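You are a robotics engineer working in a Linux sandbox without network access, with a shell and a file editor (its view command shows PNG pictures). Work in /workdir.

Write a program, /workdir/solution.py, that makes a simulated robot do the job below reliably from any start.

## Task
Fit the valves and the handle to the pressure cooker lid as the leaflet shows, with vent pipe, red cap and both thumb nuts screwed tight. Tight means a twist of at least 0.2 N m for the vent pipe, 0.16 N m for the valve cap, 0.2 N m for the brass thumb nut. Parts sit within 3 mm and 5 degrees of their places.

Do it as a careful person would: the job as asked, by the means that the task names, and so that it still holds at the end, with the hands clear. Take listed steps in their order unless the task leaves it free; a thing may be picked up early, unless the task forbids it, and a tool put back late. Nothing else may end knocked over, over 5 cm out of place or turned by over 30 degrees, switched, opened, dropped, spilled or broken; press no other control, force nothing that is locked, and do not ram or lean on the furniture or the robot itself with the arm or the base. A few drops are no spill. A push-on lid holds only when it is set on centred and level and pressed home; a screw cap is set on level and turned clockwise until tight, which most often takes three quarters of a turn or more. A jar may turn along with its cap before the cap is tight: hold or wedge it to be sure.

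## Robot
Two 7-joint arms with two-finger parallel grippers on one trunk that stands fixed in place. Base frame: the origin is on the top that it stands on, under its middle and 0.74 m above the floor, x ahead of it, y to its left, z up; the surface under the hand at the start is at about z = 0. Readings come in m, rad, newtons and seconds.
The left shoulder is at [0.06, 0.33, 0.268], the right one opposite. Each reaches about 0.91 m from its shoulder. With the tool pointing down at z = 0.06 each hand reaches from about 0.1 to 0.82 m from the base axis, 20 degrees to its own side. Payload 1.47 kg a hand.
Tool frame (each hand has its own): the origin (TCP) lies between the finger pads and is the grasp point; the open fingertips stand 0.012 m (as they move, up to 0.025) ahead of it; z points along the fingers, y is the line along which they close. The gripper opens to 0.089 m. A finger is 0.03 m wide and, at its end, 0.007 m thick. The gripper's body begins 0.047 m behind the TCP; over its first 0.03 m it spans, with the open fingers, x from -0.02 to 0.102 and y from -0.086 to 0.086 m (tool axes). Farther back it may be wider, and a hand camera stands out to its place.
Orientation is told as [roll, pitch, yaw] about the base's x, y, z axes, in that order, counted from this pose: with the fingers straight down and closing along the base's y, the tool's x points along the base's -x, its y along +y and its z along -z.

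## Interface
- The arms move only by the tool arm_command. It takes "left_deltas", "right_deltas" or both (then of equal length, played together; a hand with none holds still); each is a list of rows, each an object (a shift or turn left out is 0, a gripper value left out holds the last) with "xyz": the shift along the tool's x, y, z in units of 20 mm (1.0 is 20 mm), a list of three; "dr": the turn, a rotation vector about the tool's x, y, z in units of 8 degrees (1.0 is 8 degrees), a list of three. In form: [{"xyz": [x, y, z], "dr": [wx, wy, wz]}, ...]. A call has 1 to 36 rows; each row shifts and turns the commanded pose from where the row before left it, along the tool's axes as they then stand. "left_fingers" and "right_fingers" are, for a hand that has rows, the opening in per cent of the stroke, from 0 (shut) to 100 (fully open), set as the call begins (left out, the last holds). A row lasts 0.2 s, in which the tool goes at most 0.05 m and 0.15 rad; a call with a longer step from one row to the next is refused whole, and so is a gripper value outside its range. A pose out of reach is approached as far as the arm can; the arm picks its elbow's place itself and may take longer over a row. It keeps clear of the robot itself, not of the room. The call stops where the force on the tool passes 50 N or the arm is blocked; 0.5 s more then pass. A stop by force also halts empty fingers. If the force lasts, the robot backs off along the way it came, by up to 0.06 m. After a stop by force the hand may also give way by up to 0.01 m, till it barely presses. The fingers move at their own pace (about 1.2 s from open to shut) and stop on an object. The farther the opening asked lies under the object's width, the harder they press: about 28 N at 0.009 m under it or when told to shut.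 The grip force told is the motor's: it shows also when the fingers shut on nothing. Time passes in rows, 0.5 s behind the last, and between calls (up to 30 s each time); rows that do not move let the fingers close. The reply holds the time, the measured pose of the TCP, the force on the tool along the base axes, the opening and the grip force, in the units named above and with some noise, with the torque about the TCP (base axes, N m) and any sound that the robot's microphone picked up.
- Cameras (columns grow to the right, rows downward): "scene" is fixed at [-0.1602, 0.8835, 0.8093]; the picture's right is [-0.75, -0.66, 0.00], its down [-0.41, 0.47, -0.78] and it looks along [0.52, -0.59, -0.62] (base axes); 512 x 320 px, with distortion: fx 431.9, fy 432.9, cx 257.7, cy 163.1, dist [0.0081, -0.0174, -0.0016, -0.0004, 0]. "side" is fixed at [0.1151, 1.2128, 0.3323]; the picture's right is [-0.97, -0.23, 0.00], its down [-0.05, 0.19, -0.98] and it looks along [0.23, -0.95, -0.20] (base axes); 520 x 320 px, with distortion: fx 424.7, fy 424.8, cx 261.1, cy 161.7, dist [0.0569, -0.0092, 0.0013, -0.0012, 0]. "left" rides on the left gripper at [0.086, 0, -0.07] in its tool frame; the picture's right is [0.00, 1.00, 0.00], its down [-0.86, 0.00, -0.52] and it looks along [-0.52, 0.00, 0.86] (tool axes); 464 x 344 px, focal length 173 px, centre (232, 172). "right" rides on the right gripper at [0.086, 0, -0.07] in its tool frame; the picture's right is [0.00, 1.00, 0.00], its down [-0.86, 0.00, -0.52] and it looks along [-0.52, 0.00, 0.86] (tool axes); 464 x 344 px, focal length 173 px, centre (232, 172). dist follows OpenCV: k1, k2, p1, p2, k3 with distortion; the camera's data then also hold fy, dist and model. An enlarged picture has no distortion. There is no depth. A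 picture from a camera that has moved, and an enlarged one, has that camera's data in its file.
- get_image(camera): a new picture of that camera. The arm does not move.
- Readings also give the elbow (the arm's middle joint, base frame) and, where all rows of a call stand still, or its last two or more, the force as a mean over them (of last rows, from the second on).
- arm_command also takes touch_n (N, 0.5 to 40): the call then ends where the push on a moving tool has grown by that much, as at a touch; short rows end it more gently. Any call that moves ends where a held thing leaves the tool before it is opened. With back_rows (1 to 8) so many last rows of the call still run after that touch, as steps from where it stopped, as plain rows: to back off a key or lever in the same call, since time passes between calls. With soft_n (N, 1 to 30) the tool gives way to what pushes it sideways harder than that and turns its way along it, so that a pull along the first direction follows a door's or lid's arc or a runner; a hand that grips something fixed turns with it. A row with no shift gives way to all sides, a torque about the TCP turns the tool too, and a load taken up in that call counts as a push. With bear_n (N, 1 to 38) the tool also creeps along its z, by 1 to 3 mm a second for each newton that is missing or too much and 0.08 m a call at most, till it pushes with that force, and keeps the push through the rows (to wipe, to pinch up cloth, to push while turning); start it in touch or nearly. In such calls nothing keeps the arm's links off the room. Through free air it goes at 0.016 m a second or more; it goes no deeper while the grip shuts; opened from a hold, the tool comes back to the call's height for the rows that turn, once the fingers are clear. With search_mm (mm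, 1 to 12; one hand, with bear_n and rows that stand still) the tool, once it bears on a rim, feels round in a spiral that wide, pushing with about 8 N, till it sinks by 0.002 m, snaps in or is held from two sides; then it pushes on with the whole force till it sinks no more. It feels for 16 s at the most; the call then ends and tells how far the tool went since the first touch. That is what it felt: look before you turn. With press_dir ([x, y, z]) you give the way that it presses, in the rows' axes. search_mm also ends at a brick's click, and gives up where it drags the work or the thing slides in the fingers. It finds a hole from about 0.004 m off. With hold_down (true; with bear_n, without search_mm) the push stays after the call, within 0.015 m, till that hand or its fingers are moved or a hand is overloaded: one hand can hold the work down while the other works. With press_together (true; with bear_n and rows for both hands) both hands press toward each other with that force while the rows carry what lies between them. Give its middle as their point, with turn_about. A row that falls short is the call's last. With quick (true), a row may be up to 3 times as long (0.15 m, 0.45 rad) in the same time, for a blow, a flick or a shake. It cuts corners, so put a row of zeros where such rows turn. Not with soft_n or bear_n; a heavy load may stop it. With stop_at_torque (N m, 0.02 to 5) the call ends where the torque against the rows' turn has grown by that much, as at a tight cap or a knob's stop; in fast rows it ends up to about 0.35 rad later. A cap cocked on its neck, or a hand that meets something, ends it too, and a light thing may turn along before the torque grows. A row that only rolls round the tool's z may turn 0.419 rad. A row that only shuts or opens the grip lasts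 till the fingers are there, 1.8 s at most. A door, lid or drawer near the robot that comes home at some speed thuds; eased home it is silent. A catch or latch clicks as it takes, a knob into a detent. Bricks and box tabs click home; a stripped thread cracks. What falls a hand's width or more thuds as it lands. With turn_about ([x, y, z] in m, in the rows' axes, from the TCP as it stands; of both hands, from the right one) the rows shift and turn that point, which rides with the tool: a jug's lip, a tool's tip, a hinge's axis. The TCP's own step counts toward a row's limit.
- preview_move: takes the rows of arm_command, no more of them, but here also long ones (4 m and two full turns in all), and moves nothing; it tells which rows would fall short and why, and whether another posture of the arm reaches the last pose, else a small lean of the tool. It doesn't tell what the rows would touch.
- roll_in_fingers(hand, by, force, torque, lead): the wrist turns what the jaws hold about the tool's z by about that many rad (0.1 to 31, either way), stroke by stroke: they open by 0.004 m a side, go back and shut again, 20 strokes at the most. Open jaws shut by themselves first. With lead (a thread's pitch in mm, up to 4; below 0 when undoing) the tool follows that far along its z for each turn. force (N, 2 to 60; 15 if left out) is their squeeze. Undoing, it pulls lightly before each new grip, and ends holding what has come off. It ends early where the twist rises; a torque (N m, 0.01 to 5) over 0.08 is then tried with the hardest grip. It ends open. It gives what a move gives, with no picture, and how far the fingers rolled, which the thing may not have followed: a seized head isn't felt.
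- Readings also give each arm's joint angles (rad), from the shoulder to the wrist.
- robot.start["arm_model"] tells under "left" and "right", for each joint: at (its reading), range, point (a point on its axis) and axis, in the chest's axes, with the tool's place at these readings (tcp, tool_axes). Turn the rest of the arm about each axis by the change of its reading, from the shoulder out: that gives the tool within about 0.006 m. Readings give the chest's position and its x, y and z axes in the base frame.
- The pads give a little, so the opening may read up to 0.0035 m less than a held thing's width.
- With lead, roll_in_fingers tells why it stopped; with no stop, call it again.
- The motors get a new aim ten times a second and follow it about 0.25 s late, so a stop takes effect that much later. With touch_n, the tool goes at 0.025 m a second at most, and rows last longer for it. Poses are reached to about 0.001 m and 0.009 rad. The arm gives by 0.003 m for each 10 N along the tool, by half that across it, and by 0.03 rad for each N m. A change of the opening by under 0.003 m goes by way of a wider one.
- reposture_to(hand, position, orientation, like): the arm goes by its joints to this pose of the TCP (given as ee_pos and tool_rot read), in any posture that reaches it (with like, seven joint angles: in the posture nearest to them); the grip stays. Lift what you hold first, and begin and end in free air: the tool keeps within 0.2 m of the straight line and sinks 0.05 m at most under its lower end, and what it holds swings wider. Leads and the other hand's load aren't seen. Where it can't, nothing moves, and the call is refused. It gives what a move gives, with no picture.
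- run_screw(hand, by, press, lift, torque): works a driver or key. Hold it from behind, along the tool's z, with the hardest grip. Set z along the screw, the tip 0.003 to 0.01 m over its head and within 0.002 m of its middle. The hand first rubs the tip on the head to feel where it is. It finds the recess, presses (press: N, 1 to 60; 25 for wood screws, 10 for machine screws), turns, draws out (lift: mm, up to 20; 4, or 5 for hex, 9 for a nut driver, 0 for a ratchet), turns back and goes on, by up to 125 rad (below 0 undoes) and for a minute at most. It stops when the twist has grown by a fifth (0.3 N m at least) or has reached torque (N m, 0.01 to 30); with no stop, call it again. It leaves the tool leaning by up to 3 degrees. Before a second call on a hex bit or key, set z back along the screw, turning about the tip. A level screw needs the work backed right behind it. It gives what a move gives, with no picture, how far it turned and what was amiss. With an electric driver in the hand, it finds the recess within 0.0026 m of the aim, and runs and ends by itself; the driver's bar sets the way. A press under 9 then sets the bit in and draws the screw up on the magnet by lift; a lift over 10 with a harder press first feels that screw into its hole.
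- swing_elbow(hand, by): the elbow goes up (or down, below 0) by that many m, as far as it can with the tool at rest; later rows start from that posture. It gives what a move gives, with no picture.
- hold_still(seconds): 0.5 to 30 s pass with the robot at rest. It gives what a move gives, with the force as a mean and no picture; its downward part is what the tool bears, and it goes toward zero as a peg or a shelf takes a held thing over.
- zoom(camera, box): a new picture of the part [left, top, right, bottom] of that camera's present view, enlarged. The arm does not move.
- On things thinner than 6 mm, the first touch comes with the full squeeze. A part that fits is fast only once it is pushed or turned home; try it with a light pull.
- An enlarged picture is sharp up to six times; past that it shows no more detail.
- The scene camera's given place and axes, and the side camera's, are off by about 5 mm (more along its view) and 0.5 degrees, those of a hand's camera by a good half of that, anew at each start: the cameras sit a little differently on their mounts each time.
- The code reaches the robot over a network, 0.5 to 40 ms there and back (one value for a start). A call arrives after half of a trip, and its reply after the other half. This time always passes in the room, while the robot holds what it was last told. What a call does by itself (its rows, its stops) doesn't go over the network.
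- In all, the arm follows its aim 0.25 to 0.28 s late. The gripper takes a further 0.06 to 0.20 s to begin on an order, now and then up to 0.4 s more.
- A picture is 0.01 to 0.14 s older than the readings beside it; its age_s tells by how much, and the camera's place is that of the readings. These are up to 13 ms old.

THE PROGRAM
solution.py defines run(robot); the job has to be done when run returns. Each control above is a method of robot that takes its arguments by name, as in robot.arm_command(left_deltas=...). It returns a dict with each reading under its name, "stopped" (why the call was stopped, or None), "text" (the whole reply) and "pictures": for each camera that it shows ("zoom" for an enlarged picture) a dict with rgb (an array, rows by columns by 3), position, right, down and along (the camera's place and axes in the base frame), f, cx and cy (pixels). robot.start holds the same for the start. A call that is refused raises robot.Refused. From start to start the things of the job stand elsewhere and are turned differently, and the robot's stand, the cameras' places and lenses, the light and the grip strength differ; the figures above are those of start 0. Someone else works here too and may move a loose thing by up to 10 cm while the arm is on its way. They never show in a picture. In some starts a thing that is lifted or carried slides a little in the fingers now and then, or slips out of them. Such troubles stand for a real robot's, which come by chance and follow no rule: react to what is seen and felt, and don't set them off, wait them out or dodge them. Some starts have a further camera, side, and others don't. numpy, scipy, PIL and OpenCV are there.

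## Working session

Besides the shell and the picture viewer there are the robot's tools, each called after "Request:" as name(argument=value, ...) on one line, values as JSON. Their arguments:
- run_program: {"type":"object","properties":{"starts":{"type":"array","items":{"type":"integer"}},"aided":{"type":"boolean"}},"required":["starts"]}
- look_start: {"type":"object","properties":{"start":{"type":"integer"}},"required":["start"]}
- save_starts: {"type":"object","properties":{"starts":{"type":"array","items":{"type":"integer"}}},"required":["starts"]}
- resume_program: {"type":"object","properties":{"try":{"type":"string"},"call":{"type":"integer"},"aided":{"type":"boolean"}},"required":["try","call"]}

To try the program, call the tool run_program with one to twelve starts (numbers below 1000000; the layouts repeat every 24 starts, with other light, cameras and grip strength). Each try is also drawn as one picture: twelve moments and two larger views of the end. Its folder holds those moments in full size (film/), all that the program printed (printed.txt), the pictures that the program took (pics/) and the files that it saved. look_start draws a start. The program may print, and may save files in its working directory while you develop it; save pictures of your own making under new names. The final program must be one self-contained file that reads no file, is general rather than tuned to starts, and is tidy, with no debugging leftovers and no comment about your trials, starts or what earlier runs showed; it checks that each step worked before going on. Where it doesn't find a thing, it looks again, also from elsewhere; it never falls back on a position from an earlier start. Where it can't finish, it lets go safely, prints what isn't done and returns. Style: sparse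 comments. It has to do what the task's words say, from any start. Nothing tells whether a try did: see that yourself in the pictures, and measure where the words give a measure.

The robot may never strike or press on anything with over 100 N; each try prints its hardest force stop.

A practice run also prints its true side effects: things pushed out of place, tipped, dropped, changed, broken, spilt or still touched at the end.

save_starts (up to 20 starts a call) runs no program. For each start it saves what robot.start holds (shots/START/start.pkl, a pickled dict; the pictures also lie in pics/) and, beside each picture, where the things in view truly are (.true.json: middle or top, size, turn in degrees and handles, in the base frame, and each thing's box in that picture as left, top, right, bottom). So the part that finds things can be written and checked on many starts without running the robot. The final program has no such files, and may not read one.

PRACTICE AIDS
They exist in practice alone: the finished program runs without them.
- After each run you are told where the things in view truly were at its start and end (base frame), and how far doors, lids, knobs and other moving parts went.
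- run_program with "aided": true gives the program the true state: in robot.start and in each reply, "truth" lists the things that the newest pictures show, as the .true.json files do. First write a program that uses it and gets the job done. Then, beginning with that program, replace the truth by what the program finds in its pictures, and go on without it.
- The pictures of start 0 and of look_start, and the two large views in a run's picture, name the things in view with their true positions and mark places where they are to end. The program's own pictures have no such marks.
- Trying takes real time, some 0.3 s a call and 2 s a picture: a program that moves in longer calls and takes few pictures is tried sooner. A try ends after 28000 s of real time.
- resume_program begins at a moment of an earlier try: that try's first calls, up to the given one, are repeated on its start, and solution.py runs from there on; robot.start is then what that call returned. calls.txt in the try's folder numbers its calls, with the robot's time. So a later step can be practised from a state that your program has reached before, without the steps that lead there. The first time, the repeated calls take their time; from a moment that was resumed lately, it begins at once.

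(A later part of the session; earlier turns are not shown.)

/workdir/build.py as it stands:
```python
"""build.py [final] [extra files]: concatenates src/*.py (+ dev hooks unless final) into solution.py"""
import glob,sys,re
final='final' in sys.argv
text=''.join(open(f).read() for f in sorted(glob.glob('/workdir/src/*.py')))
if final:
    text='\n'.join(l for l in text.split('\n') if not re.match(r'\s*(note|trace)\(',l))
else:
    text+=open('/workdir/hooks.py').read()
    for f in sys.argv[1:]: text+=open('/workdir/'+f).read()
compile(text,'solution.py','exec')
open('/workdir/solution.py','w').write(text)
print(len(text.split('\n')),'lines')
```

```bash
cd /workdir && cat src/g_arm.py
```

```text
# ---------------------------------------------------------------- an arm

Course = namedtuple("Course", "cost arm poses postures width")
APART = 0.026  # the least gap between the two arms


def by_cost(courses):
    return sorted(filter(None, courses), key=lambda course: course.cost)


def cheapest(courses):
    return next(iter(by_cost(courses)), None)


def row(shift, spin):
    return {"xyz": (shift / 0.02).tolist(), "dr": (spin / np.radians(8)).tolist()}


class Arm:
    def __init__(self, robot, side, room, readings):
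        self.robot, self.side, self.room, self.readings = robot, side, room, readings
        chest = Pose(readings["chest position"], np.array(readings["chest axes"]).T)
        self.chain = Chain(readings["arm_model"][side], chest)
        self.other = None
        self.mount, self.calibrated = Pose(), False
        self.wood, self.grey = wood_and_grey(View(readings["pictures"][side]))
        self.load, self.gripped = None, 0.0  # a Thing whose pose is in the tool frame, and the opening round it
        self.bias = np.zeros(3)  # the camera's place tells the tool's a little better than its own reading
        self.moving = False
        self.setbacks, self.refused, self.random = 0, [], np.random.default_rng(len(side))
        azimuths = np.sign(self.chain.shoulder[1]) * np.radians(np.arange(-60, 151, 15))
        spots = (0.3, 0.36), (0.42, 0.36), (0.3, 0.2), (0.42, 0.2), (0.2, 0.25), (0.22, 0.42)
        self.waiting = [q for q in (self.posture_at(a, *spot) for a, spot in product(azimuths, spots)) if q is not None]
        room.keep_off.append(self.chain.shoulder * [1, 1, 0])

    def whim(self):
        """Chance in a choice, so that what has just failed is tried in another way."""
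        return min(2, self.setbacks / 2) * self.random.random()

    def call(self, control, **arguments):
        try:
            reply = getattr(self.robot, control)(**arguments)
        except self.robot.Refused as refusal:
            note(self, control, arguments, refusal)
            raise Blocked(f"refused: {refusal}")
        self.readings.update(reply)
        self.moving = control not in ("hold_still", "zoom", "get_image")
        note(self, control, arguments, reply)
        for arm in self, self.other:
            if arm.load and abs(arm.width - arm.gripped) > 0.005:
                load = arm.load
                arm.give_up_load()
                arm.call("hold_still", seconds=1.5)
                if arm.width > 0.003:
                    arm.load, arm.gripped = load, arm.width
                raise Failed(f"the {load.kind} has slipped")
        return reply

    def give_up_load(self):
        thing, self.load = Thing(self.load.kind, self.pose @ self.load.pose), None
        self.room.last_seen[thing.kind] = thing.middle
        return thing

    @property
    def pose(self):
        R = Rotation.from_euler("xyz", self.readings[self.side + "_tool_rot"]).as_matrix()
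        return Pose(self.readings[self.side + "_ee_pos"] + self.bias, R @ TOOL_DOWN)

    @property
    def yaw(self):
        return yaw_of(self.pose)

    @property
    def q(self):
        return np.array(self.readings[self.side + "_joint angles"])

    @property
    def width(self):
        return self.readings[self.side + "_gripper_width"]

    @property
    def spin(self):
        """The last joint's angle, clockwise as the hand sees it."""
        return self.q[6] * self.chain.sense

    def command(self, rows, width=None, **options):
        """Tells why the rows stopped short, if they did."""
        if width is not None:
            options[self.side + "_fingers"] = float(np.clip(100 * width / STROKE, 0, 100))
        return self.call("arm_command", **{self.side + "_deltas": rows}, **options)["stopped"]

    def move(self, goal, step=0.02, **options):
        start = self.pose
        shift, spin = goal.p - start.p, turn_of(start.R.T @ goal.R)
        count = int(np.clip(np.ceil(max(np.linalg.norm(shift) / step, np.linalg.norm(spin) / 0.1)), 1, 36))
        return self.command([row((start.R @ turn(spin * k / count)).T @ shift / count, spin / count)
                             for k in range(count)], **options)

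    def roll(self, angle, width, torque, sink, pace=0.41):
        """Sets the fingers, then rolls the hand as it sinks. Tells how far it rolled and whether it met the torque."""
        count, yaw = int(np.ceil(abs(angle) / pace + 1e-6)), self.yaw
        stopped = self.command([{}] + [row(UP * sink / count, UP * angle / count)] * count, width, stop_at_torque=torque)
        if stopped and "torque" not in stopped:
            raise Failed(stopped)
        return angle / 2 + wrap(yaw - self.yaw - angle / 2), bool(stopped)

    def roll_range(self):
        """Between which spins the hand may roll where it is; the other arm makes way."""
        floor, ends = np.minimum(0, self.gaps(self.q, self.room.on_lid)) - 0.002, []
        for way in -self.chain.sense, self.chain.sense:
            q, step = self.q, np.eye(7)[6] * 0.1 * way
            while way * q[6] < 1.8 and (self.gaps(q + step, self.room.on_lid) >= floor).all():
                q = q + step
            ends.append(q)
        self.claim(self.between(*ends))
        return [self.chain.sense * q[6] for q in ends]

    def settle(self, goal, point=(0, 0, 0), within=0.5 * MM, tries=4):
        """Corrects until a point of the tool, seen from above, is where goal has it."""
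        points = np.atleast_2d(point)
        for attempt in range(tries):
            error = self.pose(points) - goal(points)
            if np.linalg.norm(error[:, :2], axis=1).max() < within and np.abs(error[:, 2]).max() < 1.2 * MM:
                return
            gain = 1 if attempt == 0 else 0.7
            now = self.pose
            self.move(Pose(now.p + gain * (goal.p - now.p), turn(gain * turn_of(goal.R @ now.R.T)) @ now.R))
        if np.linalg.norm(self.pose.p - goal.p) > 3.5 * MM:
            self.refused.append(self.q)
            raise Failed(f"the {self.side} hand does not get where it is sent")

    def fingers(self, width):
        if abs(width - self.width) > 0.003:
            self.command([{}], width)

    def lift(self, by=0.07):
        self.move(self.pose.shifted(UP * by))

    def let_go(self):
        if self.load:
            self.give_up_load()
        self.fingers(self.gripped + 0.007)
        self.lift()

    def lift_off(self):
        """Lifts what is gripped a little, and tells whether it came alone; if not, sets it back."""
        start = self.pose
        self.move(start.shifted(0.008 * UP), step=0.002)
        self.rest()
        alone = self.readings[self.side + "_contact_force"][2] > -4
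        if not alone:
            self.move(start, step=0.001)
        return alone

    def rest(self):
        if self.moving:
            self.call("hold_still", seconds=0.5)

    def look(self, at=None, radius=0.0):
        """A picture from the hand, enlarged round a point if one is given."""
        self.rest()
        if at is None:
            return self.view_of(self.call("get_image", camera=self.side)["pictures"][self.side])
        x, y, z = (self.pose @ HAND_CAMERA @ self.mount).inverse()(at)
        z = max(z, 0.02)
        half = np.array([1.35, 1]) * np.clip(173 * radius * np.linalg.norm([x, y, z]) / z ** 2, 29, 171)
        middle = np.clip([232 + 173 * x / z, 172 + 173 * y / z], half, [464, 344] - half)
        box = np.r_[middle - half, middle + half].round().astype(int).tolist()
        return self.view_of(self.call("zoom", camera=self.side, box=box)["pictures"]["zoom"], at)

    def view_of(self, picture, at=None):
        view, width = View(picture, self.mount), round(self.width, 3)
        view.tool, view.wood, view.grey = view.told @ HAND_CAMERA.inverse(), self.wood, self.grey
        self.bias = self.bias + view.tool.p - self.pose.p
        hand = np.vstack([finger_balls(width), hand_balls(width)[10:]])
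        hand[:, 3] += 1.5 * MM if self.calibrated else 5 * MM
        rest = np.vstack([*self.chain.links(self.q)[1:], self.other.balls(), MAST, self.chain.column,
                          self.other.chain.column])
        if at is not None:
            rest = rest[(view.depth(rest[:, :3]) < view.depth(at)) & (rest[:, 2] > 0)]
        view.blind = view.cover(np.vstack([placed(self.pose, hand), rest]))
        return view

    def tips(self, pose, width):
        """Balls for the fingers and what they hold."""
        balls = finger_balls(round(width, 3))[::4]
        if self.load:
            balls = np.vstack([balls, np.pad(self.load.pose(self.load.shape.corners), ((0, 0), (0, 1)))])
        return placed(pose, balls)

    def balls(self, q=None):
        pose, upper, fore = self.chain.links(self.q if q is None else q)
        links = np.vstack([upper[3:], fore]) + [0, 0, 0, 0.01]
        hand = np.vstack([hand_balls(round(self.width, 3)), PALM])
        return np.vstack([upper[:3], links, placed(pose, hand), self.tips(pose, self.width)])

    def hand_gaps(self, pose, width, skip=()):
        """Spare clearances of the hand alone at a pose."""
        room, columns = self.room, np.vstack([self.chain.column, self.other.chain.column])
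        shafts = columns[columns[:, 2] > 0]
        hand, fingers = (placed(pose, f(round(width, 3))) for f in (hand_balls, finger_balls))
        whole = np.vstack([hand, self.tips(pose, width)])
        return [room.gap_to_things(fingers, skip), room.gap_to_things(hand, skip) - 0.004,
                room.gap_to_walls(whole), ball_gap(whole, MAST) - 0.003, ball_gap(whole, columns) - 0.004,
                room.gap_to_leaflet(whole) - max(0.001, 0.012 - 0.004 * self.setbacks),
                ball_gap(fingers, shafts) - 0.02, ball_gap(placed(pose, OPEN_HAND), shafts) - 0.014]

    def link_gaps(self, q):
        """Spare clearances of the links from all but the other arm's moving links."""
        pose, upper, fore = self.chain.links(q)
        links, hand = np.vstack([upper[3:], fore]), placed(pose, hand_balls(0.05))
        return [self.room.gap_to_walls(links), self.room.gap_to_leaflet(links) - 0.02,
                lowest(links) - 0.1, ball_gap(links, MAST) - 0.005,
                ball_gap(links, self.other.chain.column) - 0.015, ball_gap(fore[6:], self.chain.column),
                ball_gap(hand, np.vstack([upper, fore[:6]])),
                min([np.abs(q - refused).max() for refused in self.refused], default=1) - 0.12]

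    def gaps(self, q, skip=()):
        return self.link_gaps(q) + self.hand_gaps(self.chain.forward(q)[0], self.width, skip)

    def transit_gaps(self, q, others=None):
        tips = self.tips(self.chain.forward(q)[0], self.width)
        return np.array(self.gaps(q) + [self.room.gap_to_things(tips) - 0.02, self.room.gap_to_leaflet(tips) - 0.03,
                                        1 if others is None else ball_gap(self.balls(q), others) - APART])

    def postures(self, poses):
        """Joints for poses that follow each other in short straight moves, and what they cost; or None."""
        for swivel in 0, 0.5, -0.5:
            q, found, gap = None, [], 1.0
            for pose in poses:
                q = self.chain.inverse(pose, q, swivel)
                if q is None or abs(q[6]) > 2.65 or (found and np.abs(q - found[-1]).max() > 1.8):
                    return None
                found.append(q)
                gap = min(gap, *self.link_gaps(q))
                if gap < 0:
                    break
            else:
                q = np.array(found)
                cost = (0.08 * (q[:, 6] ** 2).max() + 3 * max(0, q[:, 3].max() - 2.6) + 2 * max(0, 0.7 - q[:, 3].min())
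                        + 10 * max(0, 0.05 - gap) + abs(swivel))
                return found, cost
        return None

    def best(self, options, width=STROKE, skip=(), shut=None):
        """The cheapest course among options of (cost, poses), or None."""
        def fits(pose, opening):
            return min(self.hand_gaps(pose, opening, skip)) >= 0

        best = None
        for cost, poses in sorted(((cost + self.whim(), poses) for cost, poses in options), key=lambda o: o[0]):
            if best and cost >= best.cost:
                break
            if not all(fits(pose, width) for pose in poses[::-1]) or (shut and not fits(poses[-1], shut)):
                continue
            found = self.postures(poses)
            if found:
                balls = np.vstack([self.balls(q) for q in found[0]])
                crowding = max(0, 0.02 - ball_gap(balls, self.other.chain.turret))
                narrow = sum(not fits(poses[-1], width + more) for more in (0.008, 0.02))
                cramped = max(0, 0.008 - min(self.hand_gaps(poses[-1], width, skip)[-3:]))
                cost += found[1] + 30 * crowding + 0.25 * narrow + 100 * cramped
                if (best is None or cost < best.cost) and self.other.can_avoid(balls):
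                    best = Course(cost, self, poses, found[0], width)
        return best

    @staticmethod
    def between(a, b):
        return np.linspace(a, b, 2 + int(np.abs((b - a) * [1, 1, 1, 1, 0.6, 0.6, 0.3]).max() / 0.04))

    def posture_at(self, azimuth, radius, height):
        spot = self.chain.shoulder * [1, 1, 0] + about_z(azimuth) @ [radius, 0, height]
        return self.chain.inverse(tool_pose(spot, azimuth + np.pi))

    def route(self, goal, others=None):
        """Postures that lead to goal in clear joint moves."""
        start = self.q
        floor = np.minimum(0, np.minimum(self.transit_gaps(start, others), self.transit_gaps(goal, others))) - 0.002

        def clear(*path):
            steps = np.vstack([self.between(a, b) for a, b in zip(path, path[1:])])
            return all((self.transit_gaps(q, others) >= floor).all() for q in np.vstack([steps[3::7], steps]))

        def raised(q, height):
            pose = self.chain.forward(q)[0]
            inward = unit((self.chain.shoulder - pose.p) * [1, 1, 0])
            for pull in 0, 0.05, 0.1:
                higher = self.chain.inverse(pose.shifted(UP * max(0, height - pose.p[2]) + pull * inward), q)
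                if higher is not None:
                    return higher
            return q

        if clear(start, goal):
            return [goal]
        trees = [[start]], [[goal]]
        for height in 0.17, 0.25, 0.34, 0.42:
            a, b = raised(start, height), raised(goal, height)
            for path in [a, goal], [b, goal], [a, b, goal]:
                if clear(start, *path):
                    return path
            for tree, q in zip(trees, (a, b)):
                tree += [tree[0] + [q]] * clear(tree[0][0], q)
        random = self.random
        for _ in range(400):
            via = self.posture_at(0, random.uniform(0.2, 0.55), random.uniform(0.12, 0.45))
            if via is None:
                continue
            via[[0, 2, 6]] = (start + random.random(7) * (goal - start) + random.normal(0, 0.5, 7))[[0, 2, 6]]
            if np.abs(via).max() > 2.9 or self.transit_gaps(via, others).min() < 0:
                continue
            links = []
            for tree in trees:
                nearest = sorted(tree, key=lambda path: np.abs(path[-1] - via)[:6].sum() + 0.5 * len(path))[:3]
                links.append(next((path for path in nearest if clear(path[-1], via)), None))
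                if links[-1]:
                    tree.append(links[-1] + [via])
            if all(links):
                return links[0][1:] + [via] + links[1][::-1]
        raise Blocked(f"no clear way for the {self.side} arm")

    def reposture(self, q, pose=None, halvings=2):
        """A joint move; in shorter parts if the robot refuses it whole."""
        pose = pose or self.chain.forward(q)[0]
        turns = Rotation.from_matrix(pose.R @ TOOL_DOWN).as_euler("xyz")
        try:
            stopped = self.call("reposture_to", hand=self.side, position=pose.p.tolist(), orientation=turns.tolist(),
                                like=q.tolist())["stopped"]
        except Blocked:
            if not halvings:
                self.refused.append(q)
                raise
            self.reposture((self.q + q) / 2, None, halvings - 1)
            return self.reposture(q, pose, halvings - 1)
        if stopped:
            raise Failed(stopped)

    def follow(self, path, last=None):
        for goal in path:
            start = self.q
            if np.abs(goal - start).max() < 0.004:
                continue
            track = np.array([self.chain.forward(q)[0].p for q in np.linspace(start, goal, 9)])
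            legs = int(np.ceil(np.linalg.norm(np.diff(track, axis=0), axis=1).sum() / 0.35 + 1e-6))
            for k, q in enumerate(np.linspace(start, goal, legs + 1)[1:], 1):
                self.reposture(q, last if goal is path[-1] and k == legs else None)

    def advance(self, course):
        """Goes to the beginning of a course through free air, with the other arm out of the way of it all."""
        path = self.route(course.postures[0])
        swept = [q for a, b in zip([self.q] + path, path) for q in self.between(a, b)[::2]]
        if not self.other.make_way(np.vstack([self.balls(q) for q in swept + course.postures])):
            self.claim(course.postures)
            path = self.route(course.postures[0], self.other.balls())
        self.follow(path, course.poses[0])

    def travel(self, course):
        """The same; if the arms stand in each other's way, both draw back first."""
        try:
            self.advance(course)
        except Blocked:
            trace("BLOCKED")
            for arm in self, self.other:
                arm.make_way(np.vstack([arm.other.balls(), arm.other.chain.turret + [0, 0, 0, 0.1]]))
            self.advance(course)

    def claim(self, postures):
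        if not self.other.make_way(np.vstack([self.balls(q) for q in postures])):
            raise Blocked(f"the {self.other.side} arm can't make way")

    def berth(self, q, balls):
        """Rates how well a posture keeps away from balls, above all with forearm and hand; 0 if it does not."""
        own = self.balls(q)
        gap = ball_gap(own, balls)
        return gap > APART and min(gap, 0.06) + min(ball_gap(own[7:], balls), 0.18)

    def refuges(self):
        postures = (np.r_[q[:6], np.clip(self.q[6], -1.6, 1.6)] for q in self.waiting)
        return (q for q in postures if self.transit_gaps(q).min() > 0.005)

    def can_avoid(self, balls):
        return self.berth(self.q, balls) or any(self.berth(q, balls) for q in self.refuges())

    def make_way(self, balls):
        """Moves well away from balls if need be; tells whether the arm is clear of them."""
        now, others = self.berth(self.q, balls), self.other.balls()
        if now < 0.16:
            rated = [(self.berth(q, balls), q) for q in self.refuges() if self.berth(q, others)]
            better = [(0.02 * np.abs(q - self.q).max() - berth, q) for berth, q in rated if berth > now + 0.04]
            for _, q in sorted(better, key=lambda r: r[0])[:1 if now else 12:3]:
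                with suppress(Blocked):
                    self.follow(self.route(q, others))
                    break
        return ball_gap(self.balls(), balls) > APART - 0.004
```

```bash
cd /workdir && python3 build.py && python3 chk.py
```

```text
2243 lines
undefined set()
unused set()
attrs? {'enters', 'meets', '_replace', 'fun', 'pitch', 'Refused', 'flush', 'format_exc', 'sits', 'time'}
long [434, 901, 1197, 1573, 1964, 2179, 2192, 2196, 2204, 2205, 2207, 2212, 2229]
```

Request:
run_program(starts=[100,101,102,103,104,105,106,107,108,109,110,111], aided=false)

```text
start 100: the program ran to its end; ended at 828 s after 488 calls; force stops 0; side effects: none; picture: runs/031_start100/film.png
truly, at the start (base frame, m): cooker lid middle [0.37, -0.241, 0.03], turned 136.0 degrees; fibre washer middle [0.458, -0.447, 0.018], turned -45.0 degrees; pressure weight middle [0.584, -0.392, 0.019], turned -82.0 degrees; valve plunger middle [0.603, -0.5, 0.011], turned -99.0 degrees; lid handle middle [0.152, 0.086, 0.025], turned -91.0 degrees; vent pipe middle [0.3, -0.542, 0.02], turned 105.0 degrees; valve cap middle [0.568, -0.314, 0.016], turned 129.0 degrees; brass thumb nut middle [0.314, -0.02, 0.008], turned 17.0 degrees; brass thumb nut middle [0.058, -0.118, 0.008], turned -160.0 degrees; leaflet middle [0.537, -0.008, 0.133], turned -46.0 degrees; valve parts board middle [0.47, -0.498, 0.01], turned -45.0 degrees
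truly, at the end (base frame, m): cooker lid middle [0.369, -0.241, 0.03], turned 136.0 degrees; fibre washer middle [0.366, -0.315, 0.038], turned -89.0 degrees; pressure weight middle [0.366, -0.315, 0.08], turned -81.0 degrees; lid handle middle [0.394, -0.215, 0.061], turned 136.0 degrees; vent pipe middle [0.367, -0.315, 0.059], turned 143.0 degrees; valve cap middle [0.295, -0.245, 0.054], turned 135.0 degrees; brass thumb nut middle [0.455, -0.275, 0.051], turned -74.0 degrees; brass thumb nut middle [0.332, -0.156, 0.051], turned -148.0 degrees; leaflet middle [0.537, -0.008, 0.133], turned -46.0 degrees; valve parts board middle [0.47, -0.498, 0.01], turned -45.0 degrees

start 101: the program ran to its end; ended at 1016 s after 596 calls; force stops 0; side effects: none; picture: runs/031_start101/film.png
truly, at the start (base frame, m): cooker lid middle [0.346, 0.112, 0.03], turned 37.0 degrees; fibre washer middle [0.143, -0.115, 0.018], turned -139.0 degrees; pressure weight middle [0.225, -0.092, 0.019], turned -167.0 degrees; valve plunger middle [0.262, -0.131, 0.011], turned 112.0 degrees; lid handle middle [0.591, 0.345, 0.025], turned -72.0 degrees; vent pipe middle [0.088, 0.048, 0.02], turned 153.0 degrees; valve cap middle [0.024, -0.212, 0.014], turned -49.0 degrees; brass thumb nut middle [0.556, 0.208, 0.008], turned -102.0 degrees; brass thumb nut middle [0.171, 0.325, 0.008], turned 125.0 degrees; leaflet middle [0.637, -0.031, 0.133], turned -135.0 degrees
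truly, at the end (base frame, m): cooker lid middle [0.345, 0.111, 0.03], turned 37.0 degrees; fibre washer middle [0.273, 0.126, 0.038], turned -115.0 degrees; pressure weight middle [0.272, 0.126, 0.08], turned -131.0 degrees; valve plunger middle [0.353, 0.185, 0.05], turned 147.0 degrees; lid handle middle [0.366, 0.084, 0.061], turned 37.0 degrees; vent pipe middle [0.272, 0.126, 0.059], turned 93.0 degrees; valve cap middle [0.353, 0.185, 0.054], turned -3.0 degrees; brass thumb nut middle [0.297, 0.032, 0.051], turned -111.0 degrees; brass thumb nut middle [0.435, 0.135, 0.051], turned 52.0 degrees; valve parts board middle [0.091, -0.123, 0.01], turned -139.0 degrees; leaflet middle [0.637, -0.031, 0.133], turned -135.0 degrees

start 102: the program ran to its end; ended at 1018 s after 631 calls; force stops 0; side effects: none; picture: runs/031_start102/film.png
truly, at the start (base frame, m): cooker lid middle [0.327, -0.139, 0.03], turned 136.0 degrees; fibre washer middle [0.525, -0.38, 0.018], turned -26.0 degrees; pressure weight middle [0.569, -0.254, 0.019], turned -17.0 degrees; valve plunger middle [0.434, -0.314, 0.011], turned -171.0 degrees; lid handle middle [0.205, 0.056, 0.025], turned 53.0 degrees; vent pipe middle [0.348, -0.492, 0.02], turned 144.0 degrees; valve cap middle [0.464, -0.566, 0.016], turned 36.0 degrees; brass thumb nut middle [-0.006, -0.146, 0.008], turned 75.0 degrees; brass thumb nut middle [0.045, -0.127, 0.008], turned 124.0 degrees; leaflet middle [0.552, 0.032, 0.133], turned -43.0 degrees; valve parts board middle [0.553, -0.424, 0.01], turned -26.0 degrees
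truly, at the end (base frame, m): cooker lid middle [0.326, -0.138, 0.03], turned 136.0 degrees; fibre washer middle [0.324, -0.213, 0.038], turned -24.0 degrees; pressure weight middle [0.323, -0.213, 0.08], turned -1.0 degrees; valve plunger middle [0.252, -0.143, 0.05], turned -166.0 degrees; lid handle middle [0.351, -0.114, 0.061], turned 136.0 degrees; vent pipe middle [0.323, -0.213, 0.059], turned 178.0 degrees; valve cap middle [0.251, -0.143, 0.054], turned 123.0 degrees; brass thumb nut middle [0.412, -0.173, 0.051], turned 104.0 degrees; brass thumb nut middle [0.288, -0.053, 0.051], turned 137.0 degrees; leaflet middle [0.552, 0.032, 0.133], turned -43.0 degrees; valve parts board middle [0.555, -0.423, 0.01], turned -22.0 degrees

start 103: the program ran to its end; ended at 955 s after 545 calls; force stops 0; side effects: none; picture: runs/031_start103/film.png
truly, at the start (base frame, m): cooker lid middle [0.313, -0.151, 0.03], turned 129.0 degrees; fibre washer middle [0.44, -0.397, 0.018], turned -47.0 degrees; pressure weight middle [0.59, -0.303, 0.019], turned -85.0 degrees; valve plunger middle [0.543, -0.278, 0.011], turned 81.0 degrees; lid handle middle [0.132, 0.105, 0.025], turned -138.0 degrees; vent pipe middle [0.472, -0.487, 0.028], turned 3.0 degrees; valve cap middle [0.477, -0.281, 0.016], turned 13.0 degrees; brass thumb nut middle [-0.017, -0.246, 0.008], turned -140.0 degrees; leaflet middle [0.544, 0.019, 0.133], turned -45.0 degrees; valve parts board middle [0.451, -0.449, 0.01], turned -47.0 degrees
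truly, at the end (base frame, m): cooker lid middle [0.313, -0.153, 0.03], turned 130.0 degrees; fibre washer middle [0.302, -0.227, 0.038], turned -53.0 degrees; pressure weight middle [0.302, -0.228, 0.08], turned -60.0 degrees; valve plunger middle [0.239, -0.15, 0.05], turned 120.0 degrees; lid handle middle [0.34, -0.13, 0.061], turned 129.0 degrees; vent pipe middle [0.302, -0.227, 0.059], turned 22.0 degrees; valve cap middle [0.238, -0.15, 0.054], turned 60.0 degrees; brass thumb nut middle [0.285, -0.065, 0.051], turned -48.0 degrees; brass thumb nut middle [0.394, -0.197, 0.051], turned -125.0 degrees; leaflet middle [0.544, 0.019, 0.133], turned -45.0 degrees

start 104: the program ran to its end; ended at 831 s after 505 calls; force stops 0; side effects: none; picture: runs/031_start104/film.png
truly, at the start (base frame, m): cooker lid middle [0.401, -0.125, 0.03], turned 137.0 degrees; fibre washer middle [0.536, -0.374, 0.018], turned -47.0 degrees; pressure weight middle [0.425, -0.454, 0.019], turned 166.0 degrees; valve plunger middle [0.592, -0.22, 0.011], turned 169.0 degrees; lid handle middle [0.171, 0.042, 0.025], turned 165.0 degrees; vent pipe middle [0.551, -0.243, 0.02], turned 151.0 degrees; valve cap middle [0.509, -0.448, 0.024], turned -94.0 degrees; brass thumb nut middle [0.161, -0.288, 0.008], turned 3.0 degrees; brass thumb nut middle [0.094, -0.191, 0.008], turned -56.0 degrees; leaflet middle [0.601, 0.067, 0.133], turned -44.0 degrees; valve parts board middle [0.546, -0.427, 0.01], turned -47.0 degrees
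truly, at the end (base frame, m): cooker lid middle [0.4, -0.124, 0.03], turned 137.0 degrees; fibre washer middle [0.399, -0.198, 0.038], turned -32.0 degrees; pressure weight middle [0.399, -0.198, 0.08], turned -163.0 degrees; valve plunger middle [0.326, -0.13, 0.05], turned -174.0 degrees; lid handle middle [0.424, -0.099, 0.061], turned 137.0 degrees; vent pipe middle [0.399, -0.199, 0.059], turned 148.0 degrees; valve cap middle [0.326, -0.13, 0.054], turned -55.0 degrees; brass thumb nut middle [0.362, -0.04, 0.051], turned -62.0 degrees; brass thumb nut middle [0.487, -0.158, 0.051], turned -68.0 degrees; leaflet middle [0.601, 0.067, 0.133], turned -44.0 degrees; valve parts board middle [0.546, -0.428, 0.01], turned -47.0 degrees

start 105: the program ran to its end; ended at 759 s after 470 calls; force stops 0; side effects: none; picture: runs/031_start105/film.png
truly, at the start (base frame, m): cooker lid middle [0.416, -0.148, 0.03], turned 131.0 degrees; fibre washer middle [0.551, -0.418, 0.018], turned -73.0 degrees; pressure weight middle [0.633, -0.211, 0.019], turned 58.0 degrees; valve plunger middle [0.688, -0.288, 0.011], turned 75.0 degrees; lid handle middle [0.174, 0.03, 0.025], turned -49.0 degrees; vent pipe middle [0.617, -0.284, 0.02], turned -123.0 degrees; valve cap middle [0.26, -0.338, 0.016], turned -121.0 degrees; brass thumb nut middle [0.32, 0.109, 0.008], turned 58.0 degrees; brass thumb nut middle [0.15, -0.071, 0.008], turned 165.0 degrees; leaflet middle [0.632, 0.042, 0.133], turned -47.0 degrees
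truly, at the end (base frame, m): cooker lid middle [0.416, -0.147, 0.03], turned 131.0 degrees; fibre washer middle [0.408, -0.22, 0.038], turned -60.0 degrees; pressure weight middle [0.408, -0.221, 0.08], turned 68.0 degrees; valve plunger middle [0.342, -0.145, 0.05], turned 116.0 degrees; lid handle middle [0.442, -0.123, 0.061], turned 131.0 degrees; vent pipe middle [0.408, -0.221, 0.059], turned -113.0 degrees; valve cap middle [0.342, -0.145, 0.054], turned -104.0 degrees; brass thumb nut middle [0.386, -0.059, 0.051], turned -23.0 degrees; brass thumb nut middle [0.499, -0.188, 0.051], turned 174.0 degrees; valve parts board middle [0.537, -0.47, 0.01], turned -73.0 degrees

start 106: the program ran to its end; ended at 1022 s after 580 calls; force stops 0; side effects: none; picture: runs/031_start106/film.png
truly, at the start (base frame, m): cooker lid middle [0.379, -0.161, 0.03], turned 132.0 degrees; fibre washer middle [0.538, -0.392, 0.018], turned -50.0 degrees; pressure weight middle [0.692, -0.365, 0.019], turned 161.0 degrees; valve plunger middle [0.372, -0.441, 0.011], turned 147.0 degrees; lid handle middle [0.117, 0.154, 0.025], turned 112.0 degrees; vent pipe middle [0.63, -0.241, 0.02], turned -143.0 degrees; valve cap middle [0.587, -0.329, 0.016], turned 15.0 degrees; brass thumb nut middle [0.17, -0.254, 0.008], turned -55.0 degrees; brass thumb nut middle [0.21, -0.056, 0.008], turned 63.0 degrees; leaflet middle [0.682, -0.033, 0.133], turned -38.0 degrees; valve parts board middle [0.546, -0.444, 0.01], turned -50.0 degrees
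truly, at the end (base frame, m): cooker lid middle [0.378, -0.161, 0.03], turned 132.0 degrees; fibre washer middle [0.37, -0.235, 0.038], turned -67.0 degrees; pressure weight middle [0.371, -0.235, 0.08], turned 127.0 degrees; valve plunger middle [0.303, -0.16, 0.05], turned -156.0 degrees; lid handle middle [0.403, -0.137, 0.061], turned -48.0 degrees; vent pipe middle [0.371, -0.235, 0.059], turned -151.0 degrees; valve cap middle [0.303, -0.161, 0.054], turned 50.0 degrees; brass thumb nut middle [0.346, -0.073, 0.051], turned -136.0 degrees; brass thumb nut middle [0.461, -0.201, 0.051], turned 118.0 degrees

start 107: the program ran to its end; ended at 553 s after 365 calls; force stops 0; side effects: none; picture: runs/031_start107/film.png
truly, at the start (base frame, m): cooker lid middle [0.383, -0.163, 0.03], turned 132.0 degrees; fibre washer middle [0.529, -0.395, 0.018], turned -50.0 degrees; pressure weight middle [0.741, -0.384, 0.019], turned -103.0 degrees; valve plunger middle [0.523, -0.309, 0.011], turned -115.0 degrees; lid handle middle [0.137, 0.029, 0.025], turned -46.0 degrees; vent pipe middle [0.604, -0.264, 0.02], turned -164.0 degrees; valve cap middle [0.638, -0.389, 0.016], turned 22.0 degrees; brass thumb nut middle [0.157, -0.234, 0.008], turned -2.0 degrees; brass thumb nut middle [0.298, 0.056, 0.008], turned -39.0 degrees; leaflet middle [0.607, 0.06, 0.133], turned -42.0 degrees; valve parts board middle [0.536, -0.448, 0.01], turned -50.0 degrees
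truly, at the end (base frame, m): cooker lid middle [0.382, -0.163, 0.03], turned 132.0 degrees; fibre washer middle [0.377, -0.237, 0.045], turned -16.0 degrees; pressure weight middle [0.741, -0.384, 0.019], turned -103.0 degrees; valve plunger middle [0.523, -0.309, 0.011], turned -115.0 degrees; lid handle middle [0.137, 0.029, 0.025], turned -46.0 degrees; vent pipe middle [0.604, -0.264, 0.02], turned -164.0 degrees; valve cap middle [0.638, -0.389, 0.016], turned 22.0 degrees; brass thumb nut middle [0.157, -0.234, 0.008], turned -2.0 degrees; brass thumb nut middle [0.298, 0.056, 0.008], turned -39.0 degrees; leaflet middle [0.607, 0.06, 0.133], turned -42.0 degrees; valve parts board middle [0.536, -0.447, 0.01], turned -51.0 degrees
Not done: washer, vent pipe, plunger, cap, handle, first thumb nut, second thumb nut, weight (the washer is not where it was).

start 108: the program ran to its end; ended at 917 s after 536 calls; force stops 0; side effects: none; picture: runs/031_start108/film.png
truly, at the start (base frame, m): cooker lid middle [0.394, -0.17, 0.03], turned 133.0 degrees; fibre washer middle [0.626, -0.348, 0.018], turned -51.0 degrees; pressure weight middle [0.662, -0.218, 0.019], turned -95.0 degrees; valve plunger middle [0.399, -0.455, 0.011], turned -80.0 degrees; lid handle middle [0.092, 0.151, 0.025], turned 99.0 degrees; vent pipe middle [0.597, -0.253, 0.02], turned -177.0 degrees; valve cap middle [0.262, -0.307, 0.016], turned 67.0 degrees; brass thumb nut middle [0.294, 0.083, 0.008], turned -86.0 degrees; brass thumb nut middle [0.096, -0.139, 0.008], turned -166.0 degrees; leaflet middle [0.664, 0.003, 0.133], turned -49.0 degrees; valve parts board middle [0.633, -0.401, 0.01], turned -51.0 degrees
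truly, at the end (base frame, m): cooker lid middle [0.393, -0.169, 0.03], turned 133.0 degrees; fibre washer middle [0.387, -0.243, 0.038], turned -66.0 degrees; pressure weight middle [0.387, -0.244, 0.08], turned -66.0 degrees; valve plunger middle [0.318, -0.17, 0.05], turned -38.0 degrees; lid handle middle [0.417, -0.145, 0.061], turned 134.0 degrees; vent pipe middle [0.387, -0.243, 0.059], turned 176.0 degrees; valve cap middle [0.319, -0.17, 0.054], turned 100.0 degrees; brass thumb nut middle [0.359, -0.082, 0.051], turned -165.0 degrees; brass thumb nut middle [0.477, -0.208, 0.051], turned -136.0 degrees

start 109: the program ran to its end; ended at 770 s after 476 calls; force stops 0; side effects: none; picture: runs/031_start109/film.png
truly, at the start (base frame, m): cooker lid middle [0.347, -0.129, 0.03], turned 136.0 degrees; fibre washer middle [0.449, -0.371, 0.018], turned -79.0 degrees; pressure weight middle [0.63, -0.275, 0.019], turned 20.0 degrees; valve plunger middle [0.542, -0.212, 0.011], turned 110.0 degrees; lid handle middle [0.1, 0.128, 0.025], turned 124.0 degrees; vent pipe middle [0.695, -0.345, 0.02], turned 52.0 degrees; valve cap middle [0.566, -0.305, 0.016], turned -97.0 degrees; brass thumb nut middle [0.247, 0.09, 0.008], turned -107.0 degrees; brass thumb nut middle [0.073, -0.201, 0.008], turned 159.0 degrees; valve parts board middle [0.431, -0.421, 0.01], turned -79.0 degrees; leaflet middle [0.571, 0.067, 0.133], turned -45.0 degrees
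truly, at the end (base frame, m): cooker lid middle [0.347, -0.13, 0.03], turned 136.0 degrees; fibre washer middle [0.345, -0.205, 0.038], turned -46.0 degrees; pressure weight middle [0.344, -0.204, 0.08], turned 50.0 degrees; valve plunger middle [0.272, -0.136, 0.05], turned 141.0 degrees; lid handle middle [0.371, -0.105, 0.061], turned -44.0 degrees; vent pipe middle [0.345, -0.205, 0.059], turned 77.0 degrees; valve cap middle [0.272, -0.135, 0.054], turned -45.0 degrees; brass thumb nut middle [0.309, -0.046, 0.051], turned -95.0 degrees; brass thumb nut middle [0.433, -0.165, 0.051], turned -52.0 degrees; valve parts board middle [0.431, -0.421, 0.01], turned -79.0 degrees; leaflet middle [0.571, 0.067, 0.133], turned -45.0 degrees

start 110: the program ran to its end; ended at 1105 s after 711 calls; force stops 0; side effects: none; picture: runs/031_start110/film.png
truly, at the start (base frame, m): cooker lid middle [0.405, -0.138, 0.03], turned 137.0 degrees; fibre washer middle [0.501, -0.409, 0.018], turned -78.0 degrees; pressure weight middle [0.605, -0.214, 0.019], turned 55.0 degrees; valve plunger middle [0.653, -0.467, 0.011], turned -150.0 degrees; lid handle middle [0.131, 0.097, 0.025], turned 120.0 degrees; vent pipe middle [0.713, -0.448, 0.02], turned 43.0 degrees; valve cap middle [0.544, -0.349, 0.016], turned -125.0 degrees; brass thumb nut middle [0.229, -0.327, 0.008], turned 95.0 degrees; brass thumb nut middle [0.186, -0.066, 0.008], turned -17.0 degrees; valve parts board middle [0.483, -0.459, 0.01], turned -78.0 degrees; leaflet middle [0.627, 0.051, 0.133], turned -46.0 degrees
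truly, at the end (base frame, m): cooker lid middle [0.404, -0.138, 0.03], turned 137.0 degrees; fibre washer middle [0.403, -0.213, 0.038], turned -65.0 degrees; pressure weight middle [0.402, -0.212, 0.08], turned 57.0 degrees; valve plunger middle [0.33, -0.143, 0.05], turned -103.0 degrees; lid handle middle [0.429, -0.112, 0.061], turned -43.0 degrees; vent pipe middle [0.403, -0.212, 0.059], turned 48.0 degrees; valve cap middle [0.33, -0.144, 0.054], turned -103.0 degrees; brass thumb nut middle [0.365, -0.054, 0.051], turned 94.0 degrees; brass thumb nut middle [0.491, -0.171, 0.051], turned 8.0 degrees; leaflet middle [0.627, 0.051, 0.133], turned -46.0 degrees; valve parts board middle [0.483, -0.459, 0.01], turned -78.0 degrees

start 111: the program ran to its end; ended at 938 s after 560 calls; force stops 0; side effects: none; picture: runs/031_start111/film.png
truly, at the start (base frame, m): cooker lid middle [0.408, -0.182, 0.03], turned 139.0 degrees; fibre washer middle [0.545, -0.381, 0.018], turned -52.0 degrees; pressure weight middle [0.445, -0.544, 0.019], turned 72.0 degrees; valve plunger middle [0.635, -0.225, 0.011], turned 91.0 degrees; lid handle middle [0.313, 0.033, 0.025], turned 44.0 degrees; vent pipe middle [0.481, -0.458, 0.023], turned -108.0 degrees; valve cap middle [0.627, -0.52, 0.016], turned -50.0 degrees; brass thumb nut middle [0.133, 0.042, 0.008], turned -140.0 degrees; brass thumb nut middle [0.184, -0.31, 0.008], turned -118.0 degrees; leaflet middle [0.67, -0.001, 0.133], turned -49.0 degrees; valve parts board middle [0.551, -0.433, 0.01], turned -52.0 degrees
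truly, at the end (base frame, m): cooker lid middle [0.402, -0.185, 0.03], turned 139.0 degrees; fibre washer middle [0.405, -0.259, 0.038], turned -36.0 degrees; pressure weight middle [0.405, -0.26, 0.08], turned 107.0 degrees; valve plunger middle [0.329, -0.194, 0.05], turned -85.0 degrees; lid handle middle [0.426, -0.159, 0.061], turned -41.0 degrees; vent pipe middle [0.404, -0.26, 0.059], turned 4.0 degrees; valve cap middle [0.329, -0.194, 0.054], turned 6.0 degrees; brass thumb nut middle [0.49, -0.215, 0.051], turned 131.0 degrees; brass thumb nut middle [0.36, -0.103, 0.051], turned -161.0 degrees; valve parts board middle [0.551, -0.433, 0.01], turned -52.0 degrees; leaflet middle [0.67, -0.001, 0.133], turned -49.0 degrees
```

```bash
cd /workdir; cp -r src src_031; for f in runs/031_*/log.txt; do echo "== $f"; grep -E "SETBACK|BLOCKED|REFUSED|Traceback|screwed" $f | cut -c1-130 | sed -E 's/ from=.*//' ; done
```

```text
== runs/031_start100/log.txt
 [144] screwed tight=True start=7.5 end=2.91
 [233] screwed tight=True start=6.0 end=1.4
 [379] screwed tight=True start=13.0 end=6.88
 [443] screwed tight=True start=13.0 end=6.86
== runs/031_start101/log.txt
 [188] screwed tight=True start=7.5 end=2.78
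 [261] BLOCKED 
 [349] screwed tight=True start=6.0 end=1.42
 [494] screwed tight=True start=13.0 end=6.86
 [551] screwed tight=True start=13.0 end=6.86
== runs/031_start102/log.txt
 [81] SETBACK why=the fingers met something beside the washer
 [107] SETBACK why=the washer has slid in the fingers
 [200] screwed tight=True start=7.5 end=2.55
 [214] SETBACK why=the plunger is not where it was
 [274] REFUSED left it found no way there; nothing moved
 [368] screwed tight=True start=6.0 end=1.47
 [397] SETBACK why=the handle has slipped
 [523] screwed tight=True start=13.0 end=5.98
 [582] screwed tight=True start=13.0 end=6.64
== runs/031_start103/log.txt
 [143] screwed tight=True start=7.5 end=2.91
 [236] screwed tight=True start=6.0 end=1.46
 [307] REFUSED right it found no way there; nothing moved
 [308] REFUSED right it found no way there; nothing moved
 [309] REFUSED right it found no way there; nothing moved
 [309] BLOCKED 
 [309] REFUSED right it found no way there; nothing moved
 [310] REFUSED right it found no way there; nothing moved
 [311] REFUSED right it found no way there; nothing moved
 [311] SETBACK why=refused: it found no way there; nothing moved
 [334] SETBACK why=the nut is not where it was
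 [402] screwed tight=True start=13.0 end=6.84
 [494] screwed tight=True start=13.0 end=6.85
== runs/031_start104/log.txt
 [151] screwed tight=True start=7.5 end=2.84
 [238] screwed tight=True start=6.0 end=1.41
 [369] screwed tight=True start=13.0 end=6.78
 [459] screwed tight=True start=13.0 end=6.76
== runs/031_start105/log.txt
 [147] screwed tight=True start=7.5 end=2.76
 [232] screwed tight=True start=6.0 end=1.51
 [356] screwed tight=True start=13.0 end=6.79
 [425] screwed tight=True start=13.0 end=6.84
== runs/031_start106/log.txt
 [160] screwed tight=True start=7.5 end=2.87
 [249] screwed tight=True start=6.0 end=1.53
 [266] BLOCKED 
 [267] SETBACK why=the left arm can't make way
 [279] BLOCKED 
 [281] SETBACK why=the left arm can't make way
 [307] BLOCKED 
 [373] BLOCKED 
 [378] SETBACK why=the nut has slipped
 [441] screwed tight=True start=13.0 end=6.94
 [508] screwed tight=True start=13.0 end=6.93
 [536] SETBACK why=the weight has slipped
== runs/031_start107/log.txt
 [110] SETBACK why=the washer is not home
 [208] SETBACK why=the washer can't be found
 [226] SETBACK why=the washer is not where it was
 [244] SETBACK why=the washer is not where it was
 [262] SETBACK why=the washer is not where it was
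 [280] SETBACK why=the washer is not where it was
 [309] SETBACK why=the washer is not where it was
 [324] SETBACK why=the washer is not where it was
 [347] SETBACK why=the washer is not where it was
 [364] SETBACK why=the washer is not where it was
== runs/031_start108/log.txt
 [142] screwed tight=True start=7.5 end=2.89
 [229] screwed tight=True start=6.0 end=1.5
 [259] SETBACK why=the handle is not where it was
 [280] BLOCKED 
 [426] screwed tight=True start=13.0 end=6.86
 [491] screwed tight=True start=13.0 end=6.87
== runs/031_start109/log.txt
 [143] screwed tight=True start=7.5 end=2.78
 [240] screwed tight=True start=6.0 end=1.48
 [254] BLOCKED 
 [367] screwed tight=True start=13.0 end=6.83
 [432] screwed tight=True start=13.0 end=6.83
== runs/031_start110/log.txt
 [124] SETBACK why=the vent pipe has slipped
 [163] SETBACK why=the vent pipe has slipped
 [285] SETBACK why=the vent pipe has slipped
 [339] SETBACK why=the vent pipe has slipped
 [394] screwed tight=True start=7.5 end=2.93
 [481] screwed tight=True start=6.0 end=1.46
 [601] screwed tight=True start=13.0 end=6.9
 [664] screwed tight=True start=13.0 end=6.79
== runs/031_start111/log.txt
 [145] screwed tight=True start=7.5 end=2.87
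 [164] SETBACK why=the plunger is not where it was
 [285] screwed tight=True start=6.0 end=1.5
 [314] SETBACK why=the handle has slipped
 [441] screwed tight=True start=13.0 end=6.82
 [515] screwed tight=True start=13.0 end=6.83
```

```bash
cd /workdir && cat lg.sh; W=200 ./lg.sh 031 107 60 140 | cut -c1-210
```

```text
#!/bin/bash
# lg.sh RUN START LO HI [extra grep -v pattern]
awk -v lo=$3 -v hi=$4 '{ if (match($0,/\[[0-9]+\]/) && RSTART<6) n=substr($0,RSTART+1,RLENGTH-2)+0; if (n>=lo && n<=hi) print }' runs/$(printf %03d $1)_start$2/log.txt | grep -v -E "reposture.*\]$|cal support|identify|wide side${5:+|$5}" | sed -E 's/arm_comma //; s/ M=\[[^]]*\]//; s/stopped in row ([0-9]+) \([a-z]+ hand\): /STOP\1 /; s/the force on the tool changed by as much as was asked.*/touch/; s/([0-9]\.[0-9])[0-9]{3,}/\1/g; s/ +/ /g' | cut -c1-${W:-170}awk: fatal: cannot open file `runs/025_start107/log.txt' for reading: No such file or directory
```

```bash
cd /workdir && W=200 ./lg.sh 31 107 60 230 | cut -c1-210
```

```text
 [66] ===== step=washer real=139
 [72] examine washer merit=1.26 d=[-4.07 7.46 -0.35] axis=[ 0. -0. 1.] views=2
 [72] examine 
 [72] plan side=right cost=2.4 place=direct
 [73] t=100 r {'right_fingers': 46.4} p=[ 506.46 -491.81 108.07] w=41.2 F=[0.5, 0.0, -0.4]
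 [75] t=104 r {'touch_n': 5} p=[ 527.46 -395.71 51.97] w=41.2 F=[-0.3, -0.4, 0.1]
 [77] take washer support=0.91 d=[ 0.03 -0.24 0. ] p=[ 528.82 -395.55 17.55]
 [78] t=106 r {} p=[ 529.85 -395.28 45.08] w=41.2 F=[-0.1, -1.1, 0.3]
 [79] t=107 r {} p=[ 529.65 -395.18 47.08] w=41.2 F=[-0.2, -0.2, -1.1]
 [80] t=108 r {} p=[ 528.45 -395.48 46.98] w=41.2 F=[-0.3, 0.0, 0.2]
 [81] t=109 r {'touch_n': 4} p=[ 529.65 -394.98 42.08] w=41.2 F=[-0.4, 0.1, -0.2]
 [82] t=109 r {} p=[ 527.85 -395.98 41.98] w=41.2 F=[-0.5, -0.3, 0.1]
 [83] t=110 r {} p=[ 529.15 -395.58 42.38] w=41.2 F=[-0.4, -0.3, 0.1]
 [84] t=112 r {'touch_n': 2} p=[ 528.65 -395.88 39.38] w=41.2 F=[-0.6, 0.6, 0.8] STOP5 touch
 [85] t=113 r {'right_fingers': 0.0} p=[ 528.75 -396.68 41.08] w=25.7 F=[1.0, -0.9, 2.5]
 [87] load support=0.84 free=[0 1] d=[0.17 0.01 0. ] tilt=[-0. -0. -0.]
 [88] t=115 r {} p=[ 528.69 -396.55 108.86] w=25.7 F=[-0.4, -0.8, -0.8]
 [91] mark stub support=0.86 d=[2.06 1.44 0. ]
 [91] align d=[2.06 1.44 0. ] turn=0.0 p=[ 384.29 -163.52 0. ] yaw=131.26
 [91] load support=0.84 free=[0 1] d=[-0.04 -0.03 -0. ] tilt=[ 0. -0. -0.]
 [91] load support=0.86 free=[0 1 2 4] d=[-0.38 -0.03 0.35] tilt=[ 0. -0.92 0. ]
 [92] t=120 r {} p=[ 376.04 -236.77 74.62] w=25.7 F=[-0.1, 0.0, 0.2]
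 [93] t=122 r {} p=[ 375.44 -236.97 76.02] w=25.7 F=[0.3, -0.3, 0.1]
 [94] t=122 r {} p=[ 375.34 -236.97 75.82] w=25.7 F=[0.4, -0.5, -0.8]
 [95] t=123 r {} p=[ 375.84 -238.07 75.92] w=25.7 F=[-0.3, 0.5, 0.0]
 [96] t=124 r {} p=[ 375.54 -236.07 74.92] w=25.7 F=[0.1, 1.1, -0.5]
 [96] above part=[ 1.29 -0.44 13. ]
 [96] height part=[ 1.29 -0.44 13. ]
 [97] t=125 r {'touch_n': 3} p=[ 377.14 -236.67 71.42] w=25.7 F=[-1.0, 0.0, 1.1] STOP4 touch
 [97] height part=[-0.21 -1.25 9.5 ]
 [98] t=126 r {'touch_n': 5} p=[ 377.04 -236.67 71.42] w=25.7 F=[-0.7, -0.2, 0.9] STOP2 touch
 [98] height part=[-0.15 -1.18 9.5 ]
 [99] t=127 r {'touch_n': 7} p=[ 377.14 -236.77 70.92] w=25.7 F=[-0.3, -0.5, -0.2] STOP3 touch
 [99] height part=[-0.29 -1.18 9. ]
 [100] t=135 r {'bear_n': 10, 'search_mm': 4} p=[ 377.24 -237.67 65.82] w=24.5 F=[-0.1, -0.4, 1.0] the right tool went since the first touch: [-0.0, -0.0, -0.0] STOP2 it sank and bears again, or is he
 [102] load support=0.41 free=[1 2 4] d=[-0. -0.59 -0.6 ] tilt=[ 0. 0.27 -0. ]
 [102] height part=[-0.6 -1.81 5.26]
 [102] align d=[1.76 0.74 0. ] turn=0.0 p=[ 386.05 -162.78 0. ] yaw=131.26
 [103] t=137 r {'right_fingers': 36.7} p=[ 377.17 -237.54 66.28] w=32.3 F=[-0.6, 0.6, 0.7]
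 [104] t=138 r {} p=[ 378.77 -236.84 135.68] w=32.3 F=[-0.4, 0.3, -0.1]
 [110] inspect merit=0.76 p=[-0.03 1.77 7.36] tilt=15.04 other=0.49
 [110] inspect 
 [110] SETBACK why=the washer is not home
 [113] lid rim=0.97 support=0.9 p=[ 382.74 -163.74 0. ] yaw=132.05
 [119] inspect merit=0.54 p=[-0.71 -0.35 6.66] tilt=9.61 other=0.52
 [119] inspect 
 [208] SETBACK why=the washer can't be found
 [211] lid rim=0.95 support=0.8 p=[ 383.35 -164.35 0. ] yaw=131.82
 [217] inspect merit=0.6 p=[-0.12 -1.5 6.53] tilt=11.51 other=0.56
 [217] inspect 
 [226] examine washer merit=0.0 d=[-0.94 -0.44 -0.08] axis=[0.49 0.17 0.86] views=2
 [226] examine 
 [226] SETBACK why=the washer is not where it was
```

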